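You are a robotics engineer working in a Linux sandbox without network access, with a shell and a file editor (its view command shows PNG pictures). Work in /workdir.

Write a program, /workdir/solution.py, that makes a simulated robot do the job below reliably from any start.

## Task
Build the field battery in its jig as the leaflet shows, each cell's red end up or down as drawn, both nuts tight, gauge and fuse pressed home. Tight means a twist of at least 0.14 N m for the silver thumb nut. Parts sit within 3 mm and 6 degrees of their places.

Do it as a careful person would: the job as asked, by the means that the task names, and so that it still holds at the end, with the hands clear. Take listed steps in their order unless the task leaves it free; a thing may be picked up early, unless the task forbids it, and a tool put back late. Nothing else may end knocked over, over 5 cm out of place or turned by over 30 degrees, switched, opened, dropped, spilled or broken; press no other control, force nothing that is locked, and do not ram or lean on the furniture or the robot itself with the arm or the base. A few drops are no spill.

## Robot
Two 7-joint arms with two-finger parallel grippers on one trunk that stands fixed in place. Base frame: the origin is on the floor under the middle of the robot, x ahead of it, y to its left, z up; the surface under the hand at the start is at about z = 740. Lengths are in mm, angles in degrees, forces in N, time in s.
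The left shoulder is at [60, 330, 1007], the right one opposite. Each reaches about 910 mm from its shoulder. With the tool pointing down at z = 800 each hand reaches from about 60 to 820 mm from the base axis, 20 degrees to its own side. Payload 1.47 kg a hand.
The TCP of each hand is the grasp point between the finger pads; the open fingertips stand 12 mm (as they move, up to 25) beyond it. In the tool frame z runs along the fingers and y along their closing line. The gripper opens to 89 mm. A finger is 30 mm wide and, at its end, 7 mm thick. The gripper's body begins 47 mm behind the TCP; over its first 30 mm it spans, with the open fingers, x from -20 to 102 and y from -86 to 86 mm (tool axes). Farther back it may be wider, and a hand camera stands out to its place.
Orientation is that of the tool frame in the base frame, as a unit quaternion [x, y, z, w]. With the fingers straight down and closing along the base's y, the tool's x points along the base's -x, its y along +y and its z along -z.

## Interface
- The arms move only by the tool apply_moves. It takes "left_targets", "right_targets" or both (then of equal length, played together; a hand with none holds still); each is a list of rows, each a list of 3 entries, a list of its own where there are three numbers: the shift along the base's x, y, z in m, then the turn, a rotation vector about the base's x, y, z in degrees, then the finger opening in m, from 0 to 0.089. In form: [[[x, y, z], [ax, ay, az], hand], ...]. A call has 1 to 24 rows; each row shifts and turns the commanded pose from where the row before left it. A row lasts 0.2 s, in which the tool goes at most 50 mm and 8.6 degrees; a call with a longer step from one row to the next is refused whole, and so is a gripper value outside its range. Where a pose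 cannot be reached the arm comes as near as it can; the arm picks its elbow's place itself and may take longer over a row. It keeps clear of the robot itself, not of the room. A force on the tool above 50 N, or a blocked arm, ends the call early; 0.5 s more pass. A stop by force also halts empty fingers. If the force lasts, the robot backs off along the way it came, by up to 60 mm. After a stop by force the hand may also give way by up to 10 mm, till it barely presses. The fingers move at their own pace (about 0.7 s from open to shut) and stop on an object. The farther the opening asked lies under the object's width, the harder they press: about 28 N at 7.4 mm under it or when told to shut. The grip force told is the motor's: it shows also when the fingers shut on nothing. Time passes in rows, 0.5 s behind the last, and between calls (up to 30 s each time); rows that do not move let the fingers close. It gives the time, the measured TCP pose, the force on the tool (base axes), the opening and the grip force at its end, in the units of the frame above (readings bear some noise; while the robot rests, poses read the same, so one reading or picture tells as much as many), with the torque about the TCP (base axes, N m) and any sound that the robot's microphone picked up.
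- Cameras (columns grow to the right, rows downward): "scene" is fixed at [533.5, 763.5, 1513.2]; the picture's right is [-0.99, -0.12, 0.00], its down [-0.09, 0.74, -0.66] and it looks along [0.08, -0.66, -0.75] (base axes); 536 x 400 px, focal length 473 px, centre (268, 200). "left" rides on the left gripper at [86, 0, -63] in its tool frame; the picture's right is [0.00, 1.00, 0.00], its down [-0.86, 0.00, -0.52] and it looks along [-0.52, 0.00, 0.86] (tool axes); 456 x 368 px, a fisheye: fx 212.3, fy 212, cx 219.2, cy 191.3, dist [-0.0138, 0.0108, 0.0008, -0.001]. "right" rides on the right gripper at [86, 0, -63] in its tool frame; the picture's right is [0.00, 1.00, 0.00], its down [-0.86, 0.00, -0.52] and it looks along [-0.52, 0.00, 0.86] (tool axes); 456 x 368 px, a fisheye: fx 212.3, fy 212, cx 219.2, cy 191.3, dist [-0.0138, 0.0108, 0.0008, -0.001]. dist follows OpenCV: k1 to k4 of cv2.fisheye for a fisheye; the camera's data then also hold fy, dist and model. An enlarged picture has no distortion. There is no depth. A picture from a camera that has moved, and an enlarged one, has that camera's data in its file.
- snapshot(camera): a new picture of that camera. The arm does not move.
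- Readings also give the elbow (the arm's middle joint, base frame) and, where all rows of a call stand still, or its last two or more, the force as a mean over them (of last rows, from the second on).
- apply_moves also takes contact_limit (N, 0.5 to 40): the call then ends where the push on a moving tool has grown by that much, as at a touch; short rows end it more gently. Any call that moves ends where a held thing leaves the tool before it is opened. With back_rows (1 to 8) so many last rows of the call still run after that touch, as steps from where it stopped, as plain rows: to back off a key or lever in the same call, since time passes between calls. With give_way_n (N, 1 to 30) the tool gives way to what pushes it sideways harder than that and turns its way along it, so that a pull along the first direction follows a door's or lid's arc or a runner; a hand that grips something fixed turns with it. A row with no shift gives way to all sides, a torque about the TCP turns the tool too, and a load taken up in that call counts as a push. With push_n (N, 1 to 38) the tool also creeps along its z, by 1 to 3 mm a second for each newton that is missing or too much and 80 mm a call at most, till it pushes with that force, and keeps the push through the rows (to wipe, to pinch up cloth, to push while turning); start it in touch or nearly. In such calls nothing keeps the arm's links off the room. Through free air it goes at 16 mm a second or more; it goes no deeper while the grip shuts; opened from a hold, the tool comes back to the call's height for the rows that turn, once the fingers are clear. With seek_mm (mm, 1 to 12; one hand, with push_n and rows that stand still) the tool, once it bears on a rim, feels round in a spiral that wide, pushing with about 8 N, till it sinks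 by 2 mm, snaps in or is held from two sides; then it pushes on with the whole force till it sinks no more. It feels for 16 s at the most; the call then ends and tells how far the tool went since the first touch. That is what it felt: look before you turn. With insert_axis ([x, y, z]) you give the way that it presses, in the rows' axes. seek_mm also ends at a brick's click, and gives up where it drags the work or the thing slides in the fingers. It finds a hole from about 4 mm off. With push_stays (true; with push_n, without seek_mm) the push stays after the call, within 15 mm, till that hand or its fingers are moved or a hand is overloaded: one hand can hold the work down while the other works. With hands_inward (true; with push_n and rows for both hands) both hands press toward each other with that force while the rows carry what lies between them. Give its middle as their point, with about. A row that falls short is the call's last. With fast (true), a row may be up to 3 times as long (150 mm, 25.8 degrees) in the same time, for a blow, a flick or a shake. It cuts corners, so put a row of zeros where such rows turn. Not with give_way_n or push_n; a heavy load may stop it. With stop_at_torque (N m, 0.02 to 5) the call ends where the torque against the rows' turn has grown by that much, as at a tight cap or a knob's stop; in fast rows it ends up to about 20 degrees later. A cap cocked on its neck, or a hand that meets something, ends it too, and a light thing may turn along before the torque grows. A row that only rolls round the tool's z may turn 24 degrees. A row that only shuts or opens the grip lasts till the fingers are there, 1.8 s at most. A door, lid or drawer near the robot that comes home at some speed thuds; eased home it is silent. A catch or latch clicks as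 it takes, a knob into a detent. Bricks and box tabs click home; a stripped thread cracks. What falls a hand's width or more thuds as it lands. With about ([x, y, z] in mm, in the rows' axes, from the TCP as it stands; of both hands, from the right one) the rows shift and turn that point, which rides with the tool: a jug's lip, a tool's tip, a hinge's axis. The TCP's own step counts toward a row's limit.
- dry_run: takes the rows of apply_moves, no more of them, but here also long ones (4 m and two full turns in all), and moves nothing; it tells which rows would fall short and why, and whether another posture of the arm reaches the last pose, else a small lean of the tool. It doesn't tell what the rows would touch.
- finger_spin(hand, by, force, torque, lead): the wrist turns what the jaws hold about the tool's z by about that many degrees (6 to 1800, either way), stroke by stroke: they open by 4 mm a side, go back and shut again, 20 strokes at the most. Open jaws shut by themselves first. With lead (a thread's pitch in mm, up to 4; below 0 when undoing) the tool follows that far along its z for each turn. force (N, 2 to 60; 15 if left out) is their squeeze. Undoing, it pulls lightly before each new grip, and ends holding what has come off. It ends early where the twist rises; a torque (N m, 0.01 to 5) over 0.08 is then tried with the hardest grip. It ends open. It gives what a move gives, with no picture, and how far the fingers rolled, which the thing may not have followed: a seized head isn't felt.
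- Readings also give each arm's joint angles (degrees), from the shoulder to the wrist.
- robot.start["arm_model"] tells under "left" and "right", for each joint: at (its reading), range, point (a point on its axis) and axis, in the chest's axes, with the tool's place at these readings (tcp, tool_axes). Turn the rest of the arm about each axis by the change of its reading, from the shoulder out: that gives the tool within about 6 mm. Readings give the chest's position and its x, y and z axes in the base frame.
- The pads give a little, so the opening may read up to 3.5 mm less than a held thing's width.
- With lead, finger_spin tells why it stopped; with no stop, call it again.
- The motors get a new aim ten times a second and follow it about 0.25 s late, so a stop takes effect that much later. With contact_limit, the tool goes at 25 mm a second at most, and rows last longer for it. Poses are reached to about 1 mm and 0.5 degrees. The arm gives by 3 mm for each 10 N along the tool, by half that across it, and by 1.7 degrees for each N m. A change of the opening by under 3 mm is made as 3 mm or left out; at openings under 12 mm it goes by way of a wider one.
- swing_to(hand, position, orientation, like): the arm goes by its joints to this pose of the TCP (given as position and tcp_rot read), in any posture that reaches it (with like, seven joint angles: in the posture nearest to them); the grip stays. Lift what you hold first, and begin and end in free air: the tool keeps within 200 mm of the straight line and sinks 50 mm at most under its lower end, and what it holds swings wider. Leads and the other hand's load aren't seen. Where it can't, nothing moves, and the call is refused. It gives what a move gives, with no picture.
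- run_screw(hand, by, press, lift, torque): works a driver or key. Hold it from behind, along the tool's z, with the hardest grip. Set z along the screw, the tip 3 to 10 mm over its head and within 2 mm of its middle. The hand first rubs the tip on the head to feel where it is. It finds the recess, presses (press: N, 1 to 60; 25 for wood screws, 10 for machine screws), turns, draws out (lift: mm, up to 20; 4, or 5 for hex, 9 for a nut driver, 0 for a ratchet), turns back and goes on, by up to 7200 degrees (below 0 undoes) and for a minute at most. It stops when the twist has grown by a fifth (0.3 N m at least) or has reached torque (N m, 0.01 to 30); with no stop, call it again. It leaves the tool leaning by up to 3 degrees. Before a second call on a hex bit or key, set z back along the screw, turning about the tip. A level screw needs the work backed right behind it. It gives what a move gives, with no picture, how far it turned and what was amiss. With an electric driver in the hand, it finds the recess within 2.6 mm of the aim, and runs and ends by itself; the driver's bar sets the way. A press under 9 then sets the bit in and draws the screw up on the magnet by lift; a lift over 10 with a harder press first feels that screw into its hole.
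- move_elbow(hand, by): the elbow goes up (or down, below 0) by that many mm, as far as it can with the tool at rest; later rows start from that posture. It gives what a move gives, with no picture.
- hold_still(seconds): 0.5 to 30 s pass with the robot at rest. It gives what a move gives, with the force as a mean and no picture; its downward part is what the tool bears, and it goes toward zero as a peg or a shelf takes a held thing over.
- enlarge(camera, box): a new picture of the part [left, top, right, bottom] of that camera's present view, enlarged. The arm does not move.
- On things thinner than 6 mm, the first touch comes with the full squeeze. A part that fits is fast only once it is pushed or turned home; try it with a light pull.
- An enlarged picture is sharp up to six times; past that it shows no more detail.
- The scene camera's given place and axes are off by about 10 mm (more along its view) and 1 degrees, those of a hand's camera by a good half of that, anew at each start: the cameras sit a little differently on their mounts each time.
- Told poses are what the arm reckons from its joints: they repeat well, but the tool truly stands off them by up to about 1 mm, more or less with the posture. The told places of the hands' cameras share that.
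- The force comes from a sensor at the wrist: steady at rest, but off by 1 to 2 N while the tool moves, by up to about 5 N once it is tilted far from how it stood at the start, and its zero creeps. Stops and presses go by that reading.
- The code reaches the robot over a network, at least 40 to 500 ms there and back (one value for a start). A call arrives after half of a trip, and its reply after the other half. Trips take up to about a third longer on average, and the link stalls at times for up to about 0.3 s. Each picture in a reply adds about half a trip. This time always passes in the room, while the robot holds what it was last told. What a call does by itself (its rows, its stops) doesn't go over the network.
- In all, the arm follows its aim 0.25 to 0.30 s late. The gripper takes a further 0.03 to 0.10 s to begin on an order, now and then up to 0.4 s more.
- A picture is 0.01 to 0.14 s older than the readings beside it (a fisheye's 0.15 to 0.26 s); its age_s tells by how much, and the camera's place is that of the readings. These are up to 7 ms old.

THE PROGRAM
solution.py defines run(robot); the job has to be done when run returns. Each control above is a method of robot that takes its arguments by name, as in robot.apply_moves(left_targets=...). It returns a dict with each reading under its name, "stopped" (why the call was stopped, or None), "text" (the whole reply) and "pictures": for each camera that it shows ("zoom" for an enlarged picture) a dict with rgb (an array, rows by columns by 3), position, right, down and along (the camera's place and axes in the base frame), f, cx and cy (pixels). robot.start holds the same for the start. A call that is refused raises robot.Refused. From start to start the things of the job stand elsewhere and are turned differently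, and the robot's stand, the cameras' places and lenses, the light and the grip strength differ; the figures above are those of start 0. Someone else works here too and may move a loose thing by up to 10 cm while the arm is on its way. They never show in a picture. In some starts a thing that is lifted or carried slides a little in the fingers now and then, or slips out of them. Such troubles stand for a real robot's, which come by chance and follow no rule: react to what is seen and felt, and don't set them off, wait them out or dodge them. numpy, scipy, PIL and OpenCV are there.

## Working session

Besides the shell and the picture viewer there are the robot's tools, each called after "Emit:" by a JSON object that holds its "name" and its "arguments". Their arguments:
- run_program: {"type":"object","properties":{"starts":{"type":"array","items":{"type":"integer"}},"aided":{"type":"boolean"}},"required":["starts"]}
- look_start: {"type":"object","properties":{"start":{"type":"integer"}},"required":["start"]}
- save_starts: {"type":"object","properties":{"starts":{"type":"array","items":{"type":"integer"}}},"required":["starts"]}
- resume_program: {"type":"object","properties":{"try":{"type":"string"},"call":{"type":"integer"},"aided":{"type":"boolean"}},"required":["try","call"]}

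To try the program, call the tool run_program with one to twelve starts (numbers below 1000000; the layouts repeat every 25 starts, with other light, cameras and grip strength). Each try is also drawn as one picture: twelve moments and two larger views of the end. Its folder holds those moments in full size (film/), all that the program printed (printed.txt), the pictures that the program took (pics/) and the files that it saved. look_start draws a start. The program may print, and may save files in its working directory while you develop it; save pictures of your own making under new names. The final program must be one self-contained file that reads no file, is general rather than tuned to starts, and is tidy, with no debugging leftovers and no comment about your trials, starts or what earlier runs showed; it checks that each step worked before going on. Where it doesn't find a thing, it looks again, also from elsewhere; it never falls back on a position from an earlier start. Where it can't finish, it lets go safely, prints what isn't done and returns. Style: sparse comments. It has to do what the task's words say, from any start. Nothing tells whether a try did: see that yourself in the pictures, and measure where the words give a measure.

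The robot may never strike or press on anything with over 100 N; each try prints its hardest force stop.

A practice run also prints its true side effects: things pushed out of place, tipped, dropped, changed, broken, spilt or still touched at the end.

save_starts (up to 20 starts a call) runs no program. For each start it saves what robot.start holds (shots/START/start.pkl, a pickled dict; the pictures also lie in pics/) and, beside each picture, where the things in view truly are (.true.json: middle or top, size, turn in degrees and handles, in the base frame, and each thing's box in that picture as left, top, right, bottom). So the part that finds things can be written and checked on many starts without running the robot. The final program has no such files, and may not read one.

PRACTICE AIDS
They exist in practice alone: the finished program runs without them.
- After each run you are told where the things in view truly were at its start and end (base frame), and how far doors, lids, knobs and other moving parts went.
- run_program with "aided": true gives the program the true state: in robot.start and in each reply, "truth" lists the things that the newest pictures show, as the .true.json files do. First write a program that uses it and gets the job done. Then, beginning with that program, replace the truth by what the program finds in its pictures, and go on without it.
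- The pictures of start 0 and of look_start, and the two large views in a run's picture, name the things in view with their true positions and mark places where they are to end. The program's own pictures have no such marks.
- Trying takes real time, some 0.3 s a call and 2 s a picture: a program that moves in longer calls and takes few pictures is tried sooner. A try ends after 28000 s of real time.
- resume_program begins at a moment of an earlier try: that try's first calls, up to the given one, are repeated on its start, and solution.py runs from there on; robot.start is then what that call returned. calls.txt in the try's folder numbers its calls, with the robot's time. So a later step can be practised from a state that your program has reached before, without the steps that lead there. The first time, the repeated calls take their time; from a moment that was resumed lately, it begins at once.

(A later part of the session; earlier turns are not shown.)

```bash
cd /workdir && ls -la . src runs | head -80 && cat src/a_geom.py src/b_view.py
```

```text
.:
total 108
drwxr-xr-x  8 agent agent  4096 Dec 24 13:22 .
drwxr-xr-x 22 root  root   4096 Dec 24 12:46 ..
-rw-r--r--  1 agent agent  2878 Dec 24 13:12 dev.py
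-rw-r--r--  1 agent agent   498 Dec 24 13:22 hook.py
-rw-r--r--  1 agent agent  5774 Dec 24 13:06 lib0.py
-rwxr-xr-x  1 agent agent    57 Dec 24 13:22 mk.sh
-rw-r--r--  1 agent agent   804 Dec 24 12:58 mont.py
drwxr-xr-x  2 agent agent  4096 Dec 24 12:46 pics
-rw-r--r--  1 agent agent  1561 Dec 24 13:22 probe.py
drwxr-xr-x 23 agent agent  4096 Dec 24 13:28 runs
drwxr-xr-x 27 agent agent  4096 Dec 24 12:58 shots
-rw-r--r--  1 agent agent   546 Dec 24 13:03 show.py
-rw-r--r--  1 agent agent 17910 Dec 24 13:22 solution.py
drwxr-xr-x  2 agent agent  4096 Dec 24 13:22 src
drwxr-xr-x  3 agent agent  4096 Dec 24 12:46 start0
-rw-r--r--  1 agent agent  1129 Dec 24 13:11 t1.py
-rw-r--r--  1 agent agent  1430 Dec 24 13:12 t2.py
-rw-r--r--  1 agent agent  3276 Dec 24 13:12 t3.py
-rw-r--r--  1 agent agent  1330 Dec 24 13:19 t4.py
-rw-r--r--  1 agent agent   599 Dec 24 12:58 tab.py
drwxr-xr-x  2 agent agent  4096 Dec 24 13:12 v

runs:
total 92
drwxr-xr-x 23 agent agent 4096 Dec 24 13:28 .
drwxr-xr-x  8 agent agent 4096 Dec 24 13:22 ..
drwxr-xr-x  3 agent agent 4096 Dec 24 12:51 002_start1
drwxr-xr-x  4 agent agent 4096 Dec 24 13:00 004_start0
drwxr-xr-x  4 agent agent 4096 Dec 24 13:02 005_start0
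drwxr-xr-x  4 agent agent 4096 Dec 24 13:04 006_start0
drwxr-xr-x  4 agent agent 4096 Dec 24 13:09 007_start0
drwxr-xr-x  4 agent agent 4096 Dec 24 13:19 008_start0
drwxr-xr-x  4 agent agent 4096 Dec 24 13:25 009_start1
drwxr-xr-x  4 agent agent 4096 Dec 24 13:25 009_start23
drwxr-xr-x  4 agent agent 4096 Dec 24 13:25 009_start8
drwxr-xr-x  4 agent agent 4096 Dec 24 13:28 010_start11
drwxr-xr-x  4 agent agent 4096 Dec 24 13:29 010_start12
drwxr-xr-x  4 agent agent 4096 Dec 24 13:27 010_start15
drwxr-xr-x  4 agent agent 4096 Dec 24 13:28 010_start17
drwxr-xr-x  4 agent agent 4096 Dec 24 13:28 010_start19
drwxr-xr-x  4 agent agent 4096 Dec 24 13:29 010_start2
drwxr-xr-x  4 agent agent 4096 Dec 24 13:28 010_start20
drwxr-xr-x  4 agent agent 4096 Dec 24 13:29 010_start21
drwxr-xr-x  4 agent agent 4096 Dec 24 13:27 010_start22
drwxr-xr-x  4 agent agent 4096 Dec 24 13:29 010_start4
drwxr-xr-x  4 agent agent 4096 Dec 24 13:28 010_start6
drwxr-xr-x  4 agent agent 4096 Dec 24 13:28 010_start7

src:
total 28
drwxr-xr-x 2 agent agent 4096 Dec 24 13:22 .
drwxr-xr-x 8 agent agent 4096 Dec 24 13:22 ..
-rw-r--r-- 1 agent agent 1910 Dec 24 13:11 a_geom.py
-rw-r--r-- 1 agent agent 7903 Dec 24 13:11 b_view.py
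-rw-r--r-- 1 agent agent 6038 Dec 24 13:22 d_arm.py
import numpy as np
import cv2
from scipy.optimize import least_squares
from scipy.spatial.transform import Rotation

X, Y, Z = np.eye(3)


# ---------------------------------------------------------------- geometry

def rot(v):
    return Rotation.from_rotvec(np.radians(v)).as_matrix()


def rotvec(R):
    return np.degrees(Rotation.from_matrix(R).as_rotvec())


def unit(v):
    v = np.asarray(v, float)
    return v / np.maximum(np.linalg.norm(v, axis=-1, keepdims=True), 1e-9)


def norm(v):
    return float(np.linalg.norm(v))


def wrap(angle, period=360):
    return (angle + period / 2) % period - period / 2


def azimuth(v):
    return float(np.degrees(np.arctan2(v[1], v[0])))


def between(a, b):
    return float(np.degrees(np.arccos(np.clip(unit(a) @ unit(b), -1, 1))))


class Pose:
    def __init__(self, p=(0, 0, 0), R=None):
        self.p = np.array(p, float)
        self.R = np.eye(3) if R is None else np.array(R, float)

    def __matmul__(self, other):
        if isinstance(other, Pose):
            return Pose(self.p + self.R @ other.p, self.R @ other.R)
        return np.asarray(other, float) @ self.R.T + self.p

    @property
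    def inv(self):
        return Pose(-self.R.T @ self.p, self.R.T)

    @property
    def yaw(self):
        return azimuth(self.R[:, 0])

    def shifted(self, d):
        return Pose(self.p + d, self.R)

    def nudged(self, v):
        """Moved by six numbers (mm, degrees) in its own axes."""
        return self @ Pose(v[:3], rot(v[3:6]))

    def __repr__(self):
        return f"{np.round(self.p, 1).tolist()} {np.round(rotvec(self.R), 1).tolist()}"


def flat(x, y, z, yaw=0.0):
    return Pose([x, y, z], rot([0, 0, yaw]))


def tool(p, yaw=0.0, tilt=0.0):
    """Fingers down, camera on the side `yaw`; tilt swings the fingers toward the camera's side."""
    return Pose(p, rot([0, 0, yaw]) @ rot([0, -tilt, 0]) @ np.diag([1.0, -1, -1]))


# ---------------------------------------------------------------- pictures

class View:
    """A picture with its camera. `mount` is the camera's own correction to its told place."""

    def __init__(self, pic, mount, hand=None, opening=89.0):
        self.rgb = pic.get("rgb")
        axes = np.array([pic["right"], pic["down"], pic["along"]], float).T
        self.told = Pose(pic["position"], Rotation.from_matrix(axes).as_matrix())
        self.f = np.array([pic["f"], pic.get("fy", pic["f"])], float)
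        self.c = np.array([pic["cx"], pic["cy"]], float) - 0.5
        self.dist = pic["dist"] if pic.get("model") == "fisheye" else None
        self.mount, self.hand, self.opening = mount, hand, opening
        self._tone = None

    @property
    def pose(self):
        return self.told.nudged(self.mount)

    @property
    def tone(self):
        if self._tone is None:
            self._tone = cv2.GaussianBlur(np.log(self.rgb.astype(np.float32) + 25), (0, 0), 0.7)
        return self._tone

    def bend(self, th):
        return 1 + sum(k * th ** (2 * i + 2) for i, k in enumerate(self.dist))

    def project(self, points, pose=None):
        q = (pose or self.pose).inv @ points
        if self.dist is None:
            return self.c + self.f * q[..., :2] / np.maximum(q[..., 2:], 1e-3)
        r = np.maximum(np.linalg.norm(q[..., :2], axis=-1, keepdims=True), 1e-9)
        th = np.arctan2(r, q[..., 2:])
        return self.c + self.f * q[..., :2] * th * self.bend(th) / r

    def ray(self, uv):
        xy = (np.asarray(uv, float) - self.c) / self.f
        z = np.ones(xy.shape[:-1] + (1,))
        if self.dist is not None:
            th = r = np.maximum(np.linalg.norm(xy, axis=-1, keepdims=True), 1e-9)
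            for _ in range(5):
                th = r / self.bend(th)
            xy, z = xy * np.sin(th) / r, np.cos(th)
        return unit(np.concatenate([xy, z], -1) @ self.pose.R.T)

    def at_height(self, uv, z):
        d, eye = self.ray(uv), self.pose.p
        return eye + d * (z - eye[2]) / np.minimum(d[..., 2:], -1e-3)

    def inside(self, uv, margin=2):
        h, w = self.rgb.shape[:2]
        return np.all((uv >= margin) & (uv <= np.array([w, h]) - 1 - margin), -1)

    def sample(self, image, uv):
        uv = np.asarray(uv, np.float32)
        n = uv.size // 2
        grid = np.resize(uv.reshape(-1, 2), (n // 1024 + 1, 1024, 2))
        out = cv2.remap(image, grid, None, cv2.INTER_LINEAR, borderMode=cv2.BORDER_REPLICATE)
        return out.reshape((-1,) + image.shape[2:])[:n].reshape(uv.shape[:-1] + image.shape[2:])


class Shape:
    """Edges to look for, and the boxes and upright tubes that hide them."""

    def __init__(self, step=2.0):
        self.step = step
        self.points, self.tangents = np.zeros((0, 3)), np.zeros((0, 3))
        self.boxes, self.tubes, self.barrels = [], [], []

    def add(self, points, tangents):
        self.points = np.r_[self.points, points]
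        self.tangents = np.r_[self.tangents, np.broadcast_to(tangents, np.shape(points))]
        return self

    def line(self, a, b):
        a, b = np.array(a, float), np.array(b, float)
        n = max(1, int(norm(b - a) / self.step))
        return self.add(a + (b - a) * ((np.arange(n) + 0.9) / (n + 0.8))[:, None], unit(b - a))

    def rect(self, x, y, z, lx, ly):
        c = [[x + i * lx / 2, y + j * ly / 2, z] for i, j in ((1, 1), (-1, 1), (-1, -1), (1, -1))]
        for k in range(4):
            self.line(c[k - 1], c[k])
        return self

    def circle(self, x, y, z, r):
        n = max(12, int(2 * np.pi * r / self.step))
        a = np.arange(n) * 2 * np.pi / n
        return self.add(np.c_[x + r * np.cos(a), y + r * np.sin(a), z + 0 * a], np.c_[-np.sin(a), np.cos(a), 0 * a])

    def solid(self, x, y, lx, ly, z0, z1):
        self.boxes.append(([x - lx / 2, y - ly / 2, z0], [x + lx / 2, y + ly / 2, z1]))
        return self

    def box(self, x, y, lx, ly, z0, z1, foot=True):
        self.rect(x, y, z1, lx, ly).solid(x, y, lx, ly, z0, z1)
        if foot:
            self.rect(x, y, z0, lx, ly)
        for i in (-0.5, 0.5):
            for j in (-0.5, 0.5):
                self.line([x + i * lx, y + j * ly, z0], [x + i * lx, y + j * ly, z1])
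        return self

    def tube(self, x, y, r, z0, z1, bore=0.0, sides=True):
        self.tubes.append((x, y, r, z0, z1, bore))
        if sides:
            self.barrels.append((x, y, r, z0, z1))
        return self

    def edges(self, eye):
        """Edge points and tangents, with the outlines of round parts as seen from `eye`."""
        P, T = [self.points], [self.tangents]
        for x, y, r, z0, z1 in self.barrels:
            d = eye[:2] - [x, y]
            n = max(1, int((z1 - z0) / self.step))
            z = z0 + (z1 - z0) * (np.arange(n) + 0.9) / (n + 0.8)
            for sign in (-1, 1):
                a = np.arctan2(d[1], d[0]) + sign * np.arccos(min(1.0, r / max(norm(d), 1e-6)))
                P.append(np.c_[x + r * np.cos(a) + 0 * z, y + r * np.sin(a) + 0 * z, z])
                T.append(np.tile(Z, (n, 1)))
        return np.concatenate(P), np.concatenate(T)

    def hides(self, P, eye, shrink=0.15):
        d = eye - P
        d = np.where(abs(d) < 1e-6, 1e-6, d)
        hidden = np.zeros(len(P), bool)
        for lo, hi in self.boxes:
            a, b = (np.array(lo) + shrink - P) / d, (np.array(hi) - shrink - P) / d
            hidden |= np.minimum(a, b).max(1).clip(0) < np.maximum(a, b).min(1).clip(None, 1)
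        for x, y, r, z0, z1, bore in self.tubes:
            a, b = (z0 + shrink - P[:, 2]) / d[:, 2], (z1 - shrink - P[:, 2]) / d[:, 2]
            t0, t1 = np.minimum(a, b).clip(0), np.maximum(a, b).clip(None, 1)
            o, e = P[:, :2] - [x, y], d[:, :2]
            tn = np.clip(-(o * e).sum(1) / (e * e).sum(1), t0, np.maximum(t0, t1))
            near, r0, r1 = (np.linalg.norm(o + e * t[:, None], axis=1) for t in (tn, t0, t1))
            hidden |= (t0 < t1) & (near < r - shrink) & (np.maximum(r0, r1) > bore + shrink * (bore > 0))
        return hidden


def visible_edges(view, shape, pose, covers=()):
    """Which of the shape's edge points the view can see, with their pixels and picture normals."""
    cam = view.pose
    eye = pose.inv @ cam.p
    P, T = shape.edges(eye)
    world = pose @ P
    uv = view.project(world, cam)
    along = view.project(pose @ (P + 0.1 * T), cam) - uv
    length = np.linalg.norm(along, axis=1)
    depth = (cam.inv @ world)[:, 2]
    ok = view.inside(uv, 3) & (depth > 20) & (length > 0.03 * view.f[0] / np.linalg.norm(world - cam.p, axis=1))
    ok[ok] = ~shape.hides(P[ok], eye)
    for cover, place in covers:
        ok[ok] = ~cover.hides(place.inv @ world[ok], place.inv @ cam.p)
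    along = unit(along)
    return P, ok, uv, np.c_[-along[:, 1], along[:, 0]]


def edge_profile(view, uv, normal, reach):
    """Edge strength along each normal, in half pixels from -reach to reach."""
    s = np.arange(-2 * reach - 2, 2 * reach + 3) / 2
    side = np.c_[normal[:, 1], -normal[:, 0]]
    line = uv[:, None] + normal[:, None] * s[:, None]
    tone = sum(view.sample(view.tone, line + k * side[:, None]) for k in (-1.5, 0, 1.5)) / 3
    return s[1:-1], np.linalg.norm(tone[:, 2:] - tone[:, :-2], axis=-1)


def match_edges(view, uv, normal, reach, least=0.02):
    """Offset of the likeliest edge from each pixel, and a weight (0 where there is none)."""
    s, g = edge_profile(view, uv, normal, reach)
    mid = g[:, 1:-1]
    peak = (mid >= g[:, :-2]) & (mid > g[:, 2:]) & (mid > least)
    merit = np.where(peak, np.sqrt(mid) * np.exp(-0.5 * (s[1:-1] / (0.6 * reach)) ** 2), 0)
    k, i = merit.argmax(1), np.arange(len(uv))
    a, b, c = g[i, k], g[i, k + 1], g[i, k + 2]
    offset = s[k + 1] + 0.25 * (a - c) / np.minimum(a - 2 * b + c, -1e-6)
    found = merit[i, k] > 0
    return np.where(found, offset, 0), np.where(found, np.minimum(1, b / 0.1), 0)
```

```bash
cd /workdir && cat src/d_arm.py && cat probe.py hook.py mk.sh dev.py
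```

```text
# ---------------------------------------------------------------- the arms

OPEN = 89.0


def tip_depth(opening):
    """How far the fingertips stand beyond the TCP."""
    return np.sqrt(3600 - (opening / 2 - 7) ** 2) - 35


class Trouble(Exception):
    pass


class Arm:
    def __init__(self, link, side):
        self.link, self.side = link, side
        self.sign = 1 if side == "left" else -1
        start = link.robot.start
        model = start["arm_model"][side]
        chest = Pose(start["chest position"], Rotation.from_matrix(np.array(start["chest axes"]).T).as_matrix())
        self.q_ref = np.array(model["at"])
        self.low, self.high = np.array(model["range"]).T
        self.points, self.axes = chest @ model["point"], unit(np.array(model["axis"]) @ chest.R.T)
        self.tcp_ref = chest @ Pose(model["tcp"], Rotation.from_matrix(np.array(model["tool_axes"]).T).as_matrix())
        self.shoulder = self.points[0]
        self.mount = np.zeros(6)
        self.lens = start["pictures"][side]
        self.camera = self.pose.inv @ View(self.lens, self.mount).told
        self.opening = OPEN
        self.load = None

    def reading(self, name):
        return np.array(self.link.state[f"{self.side}_{name}"], float)

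    @property
    def pose(self):
        return Pose(self.reading("position"), Rotation.from_quat(self.reading("tcp_rot")).as_matrix())

    @property
    def width(self):
        return float(self.reading("gripper_width"))

    @property
    def force(self):
        return self.reading("wrist_force")

    def forward(self, q):
        turns = Rotation.from_rotvec(self.axes * np.radians(q - self.q_ref)[:, None]).as_matrix()
        R, t, points, axes = np.eye(3), np.zeros(3), np.empty((7, 3)), np.empty((7, 3))
        for i in range(7):
            points[i], axes[i] = R @ self.points[i] + t, R @ self.axes[i]
            t = t + R @ (self.points[i] - turns[i] @ self.points[i])
            R = R @ turns[i]
        return Pose(t, R) @ self.tcp_ref, points, axes

    def stretch(self, pose):
        """Least distance from the shoulder to the wrist's centre; the arm is straight at 649."""
        s = pose.inv @ self.shoulder + [0, 0, 247]
        return float(np.hypot(np.hypot(s[0], s[1]) - 76, s[2]))

    def posture(self, pose):
        """Joint angles with the elbow up that reach the pose, or None."""
        if not 200 < self.stretch(pose) < REACH:
            return None
        heading = azimuth(pose.p - 247 * pose.R[:, 2] - self.shoulder)
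        ahead = rot(np.degrees(np.cross(-Z, pose.R[:, 2]))) @ rot([0, 0, heading]) @ X
        twist = azimuth(pose.R.T @ ahead)
        lean = np.degrees(np.arcsin(np.clip(pose.R[:, 2] @ rot([0, 0, heading]) @ X, -1, 1)))
        liked = np.array([-self.sign * heading, 20, 0, 95, 0, 65 - lean, self.sign * twist])
        q = liked.copy()
        for i in range(40):
            now, points, axes = self.forward(q)
            error = np.r_[(pose.p - now.p) / 300, np.radians(rotvec(pose.R @ now.R.T))]
            if i > 8 and norm(error) < 1e-3:
                return q
            J = np.r_[np.cross(axes, now.p - points).T / 300, axes.T]
            Ji = J.T @ np.linalg.inv(J @ J.T + 1e-4 * np.eye(6))
            step = np.degrees(Ji @ error) + (i < 8) * 0.4 * (np.eye(7) - Ji @ J) @ (liked - q)
            q = np.clip(q + step * min(1, 25 / max(abs(step).max(), 1e-9)), self.low + 12, self.high - 12)
        return None

    def rows(self, path, step=40.0, turn=8.0):
        rows, at = [], self.pose
        for goal in path:
            d, w = goal.p - at.p, rotvec(goal.R @ at.R.T)
            n = int(max(1, np.ceil(norm(d) / step), np.ceil(norm(w) / turn)))
            rows += [[(d / n / 1000).tolist(), (w / n).tolist(), self.opening / 1000]] * n
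            at = goal
        return rows

    def still(self, n):
        return [[[0, 0, 0], [0, 0, 0], self.opening / 1000]] * n

    def play(self, rows, **options):
        for i in range(0, len(rows), 24):
            reply = self.link.call("apply_moves", **{self.side + "_targets": rows[i:i + 24]}, **options)
            if reply["stopped"]:
                break
        return reply

    def move(self, *path, step=40.0, rest=0, **options):
        return self.play(self.rows(path, step) + self.still(rest), **options)

    def grip(self, opening):
        self.opening = float(np.clip(opening, 0, OPEN))
        return self.play(self.still(1))

    def swing(self, pose):
        q = self.posture(pose)
        like = {} if q is None else {"like": q.tolist()}
        return self.link.call("swing_to", hand=self.side, position=pose.p.tolist(),
                              orientation=Rotation.from_matrix(pose.R).as_quat().tolist(), **like)

    def view_from(self, pose):
        view = View(self.lens, self.mount, self)
        view.told = pose @ self.camera
        return view

    def snapshot(self):
        picture = self.link.call("snapshot", camera=self.side)["pictures"][self.side]
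        return View(picture, self.mount, self, self.width)

    def zoom(self, points, margin=6):
        """An enlarged picture that holds these points as far as the camera sees them."""
        view = self.view_from(self.pose)
        h, w = view.rgb.shape[:2]
        uv = np.clip(view.project(np.atleast_2d(points)), 0, [w, h])
        middle, half = (uv.min(0) + uv.max(0)) / 2, np.maximum((uv.max(0) - uv.min(0)) / 2 + margin, 30)
        box = np.clip(np.r_[middle - half, middle + half], 0, [w, h, w, h])
        picture = self.link.call("enlarge", camera=self.side, box=[int(round(b)) for b in box])["pictures"]["zoom"]
        return View(picture, self.mount, self, self.width)


class Link:
    """Passes calls to the robot and keeps the newest readings."""

    def __init__(self, robot):
        self.robot, self.state = robot, dict(robot.start)

    def call(self, name, **arguments):
        reply = getattr(self.robot, name)(**arguments)
        if "left_position" in reply:
            self.state = reply
        return reply

REACH = 640.0
def run(robot):
    link=Link(robot); arms=[Arm(link,'left'),Arm(link,'right')]; t0=_time.time()
    T=[t for t in robot.start['truth'] if t['name']=='orange frame'][0]
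    lid=[t for t in robot.start['truth'] if t['name']=='pack lid'][0]
    home={a:tool([420,a.sign*300+30,1080],0,31) for a in arms}
    for a in arms[::-1]: a.swing(home[a])
    link.call('hold_still',seconds=0.5)
    for a in arms: keep('home',a.snapshot(),truth=robot.start['truth'])
    F=np.array(T['centre']); n=rot([0,0,lid['yaw']])@Y; mid=F+n*60
    for a in arms:
        d=mid-a.shoulder; az=azimuth(d)
        for tilt in range(10,70,5):
            base=tool(mid,az,tilt)@Pose([0,0,-200])
            if a.stretch(base)<600: break
        for roll in (-100,0,100):
            P=base@Pose(R=rot([0,0,roll])); r=a.swing(P); link.call('hold_still',seconds=0.5)
            print(a.side,tilt,roll,a.posture(P).round(),a.reading('joint angles'))
            keep('cal',a.zoom(flat(*mid,lid['yaw'])@[[i*115,j*105,0] for i in(-1,1) for j in(-1,1)],0))
        side=rot([0,0,lid['yaw']])@X*(-a.sign)
        c=mid+side*240; az=azimuth(c-a.shoulder)
        for tilt in range(25,70,5):
            base=tool(c+[0,0,330],az,tilt).shifted(-rot([0,0,az])@X*(tilt-5)*4)
            if a.stretch(base)<600: break
        a.swing(base); link.call('hold_still',seconds=0.5)
        keep('wide',a.snapshot())
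        for j in(-1,1): keep('survey',a.zoom(flat(*(c+n*j*130),lid['yaw'])@[[i*170,k*150,0] for i in(-1,1) for k in(-1,1)],0))
        a.swing(home[a])
    dump(); print(_time.time()-t0)

import pickle as _pk, time as _time
LOG=[]; TAG=['']
_vi=View.__init__
def _vinit(self,pic,mount,hand=None,opening=89.0):
    _vi(self,pic,mount,hand,opening); self.pic=pic
View.__init__=_vinit
def keep(tag,v,**k):
    LOG.append(dict(tag=tag,pic=v.pic,side=v.hand.side if v.hand else None,opening=v.opening,mount=v.mount.copy(),state={a:b for a,b in v.hand.link.state.items() if a not in('pictures','arm_model')} if v.hand else None,**k)); return v
def dump(): _pk.dump(LOG,open('log.pkl','wb'))
#!/bin/bash
cd /workdir; cat src/*.py "$@" > solution.py
import glob,pickle,sys,os,json
for f in sorted(glob.glob('/workdir/src/*.py')): exec(compile(open(f).read(),f,'exec'))
from mont import mont,save,load
np.set_printoptions(precision=2,suppress=True,linewidth=200)
def rundir(n): return glob.glob(f'/workdir/runs/{n:03d}*')[0]
def getlog(n): return pickle.load(open(rundir(n)+'/log.pkl','rb'))
def draw(view,items,scale=2,covers=()):
    im=cv2.resize(view.rgb,None,fx=scale,fy=scale,interpolation=cv2.INTER_CUBIC)
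    for sh,po in items:
        P,ok,uv,n=visible_edges(view,sh,po,covers)
        for u in uv[ok]: cv2.circle(im,tuple(np.round(((u+.5)*scale-.5)*8).astype(int)),6,(0,255,255),-1,cv2.LINE_AA,3)
    return im
def ortho(view,pose,xr,yr,res=0.25):
    xs=np.arange(xr[0],xr[1],res); ys=np.arange(yr[1],yr[0],-res)
    G=np.stack(np.meshgrid(xs,ys),-1); G=np.concatenate([G,0*G[...,:1]],-1)
    return cv2.remap(view.rgb,view.project(pose@G).astype(np.float32),None,cv2.INTER_CUBIC)
import builtins
class Cnt:
    rec=None; i=0; mode=None
    def __call__(s,v):
        if s.mode=='rec': s.rec.append(builtins.int(v)); return s.rec[-1]
        if s.mode=='play': s.i+=1; return s.rec[s.i-1]
        return builtins.int(v)
CNT=Cnt()
def frozen(fn,rec,mode):
    g=globals(); g['int']=CNT; CNT.rec=rec; CNT.i=0; CNT.mode=mode
    try: return fn()
    finally: del g['int']
def geofit(obs,make,par,free,x0,poses,mounts,reaches=(6,4,3,2,2),prior=None):
    """obs: [(view,key)], make(par,key)->Shape; poses(x,key)->Pose ; mounts: list of arrays being fitted"""
    par=dict(par); x=np.array(x0,float); nx=len(x); nf=len(free)
    for reach in reaches:
        M=[]; RS={}; RE={}
        for v,k in obs:
            sh=make(par,k); P,ok,uv,n=visible_edges(v,sh,poses(x,k))
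            RS[k]=[]; frozen(lambda:make(par,k),RS[k],'rec'); RE[k]=[]; frozen(lambda:sh.edges(np.ones(3)*99),RE[k],'rec')
            off,w=match_edges(v,uv[ok],n[ok],reach) if ok.any() else (np.zeros(0),np.zeros(0)); M.append((ok,uv[ok]+n[ok]*off[:,None],n[ok],w))
        def res(z):
            p=dict(par); p.update(zip(free,z[nx:nx+nf])); out=[]
            for i,m in enumerate(mounts): m[:]=z[nx+nf+6*i:nx+nf+6*i+6]
            shs={}
            for (v,k),(ok,t,n,w) in zip(obs,M):
                if k not in shs: shs[k]=frozen(lambda:make(p,k),RS[k],'play')
                po=poses(z[:nx],k); eye=po.inv@v.pose.p; P,_=frozen(lambda:shs[k].edges(eye),RE[k],'play')
                out.append((((v.project(po@P[ok])-t)*n).sum(1)*np.sqrt(w))[w>0])
            return np.r_[np.concatenate(out),0.3*(z-z0)]
        z0=np.r_[x,[par[f] for f in free],np.ravel(mounts)]
        r=least_squares(res,z0,loss='cauchy',f_scale=reach/4,max_nfev=15); e=res(r.x)
        x=r.x[:nx]; par.update(zip(free,r.x[nx:nx+nf]))
    print('med',np.median(abs(e)).round(2),'n',len(e),'x',x,'mounts',mounts,{k:round(float(par[k]),2) for k in free})
    return par,x
```

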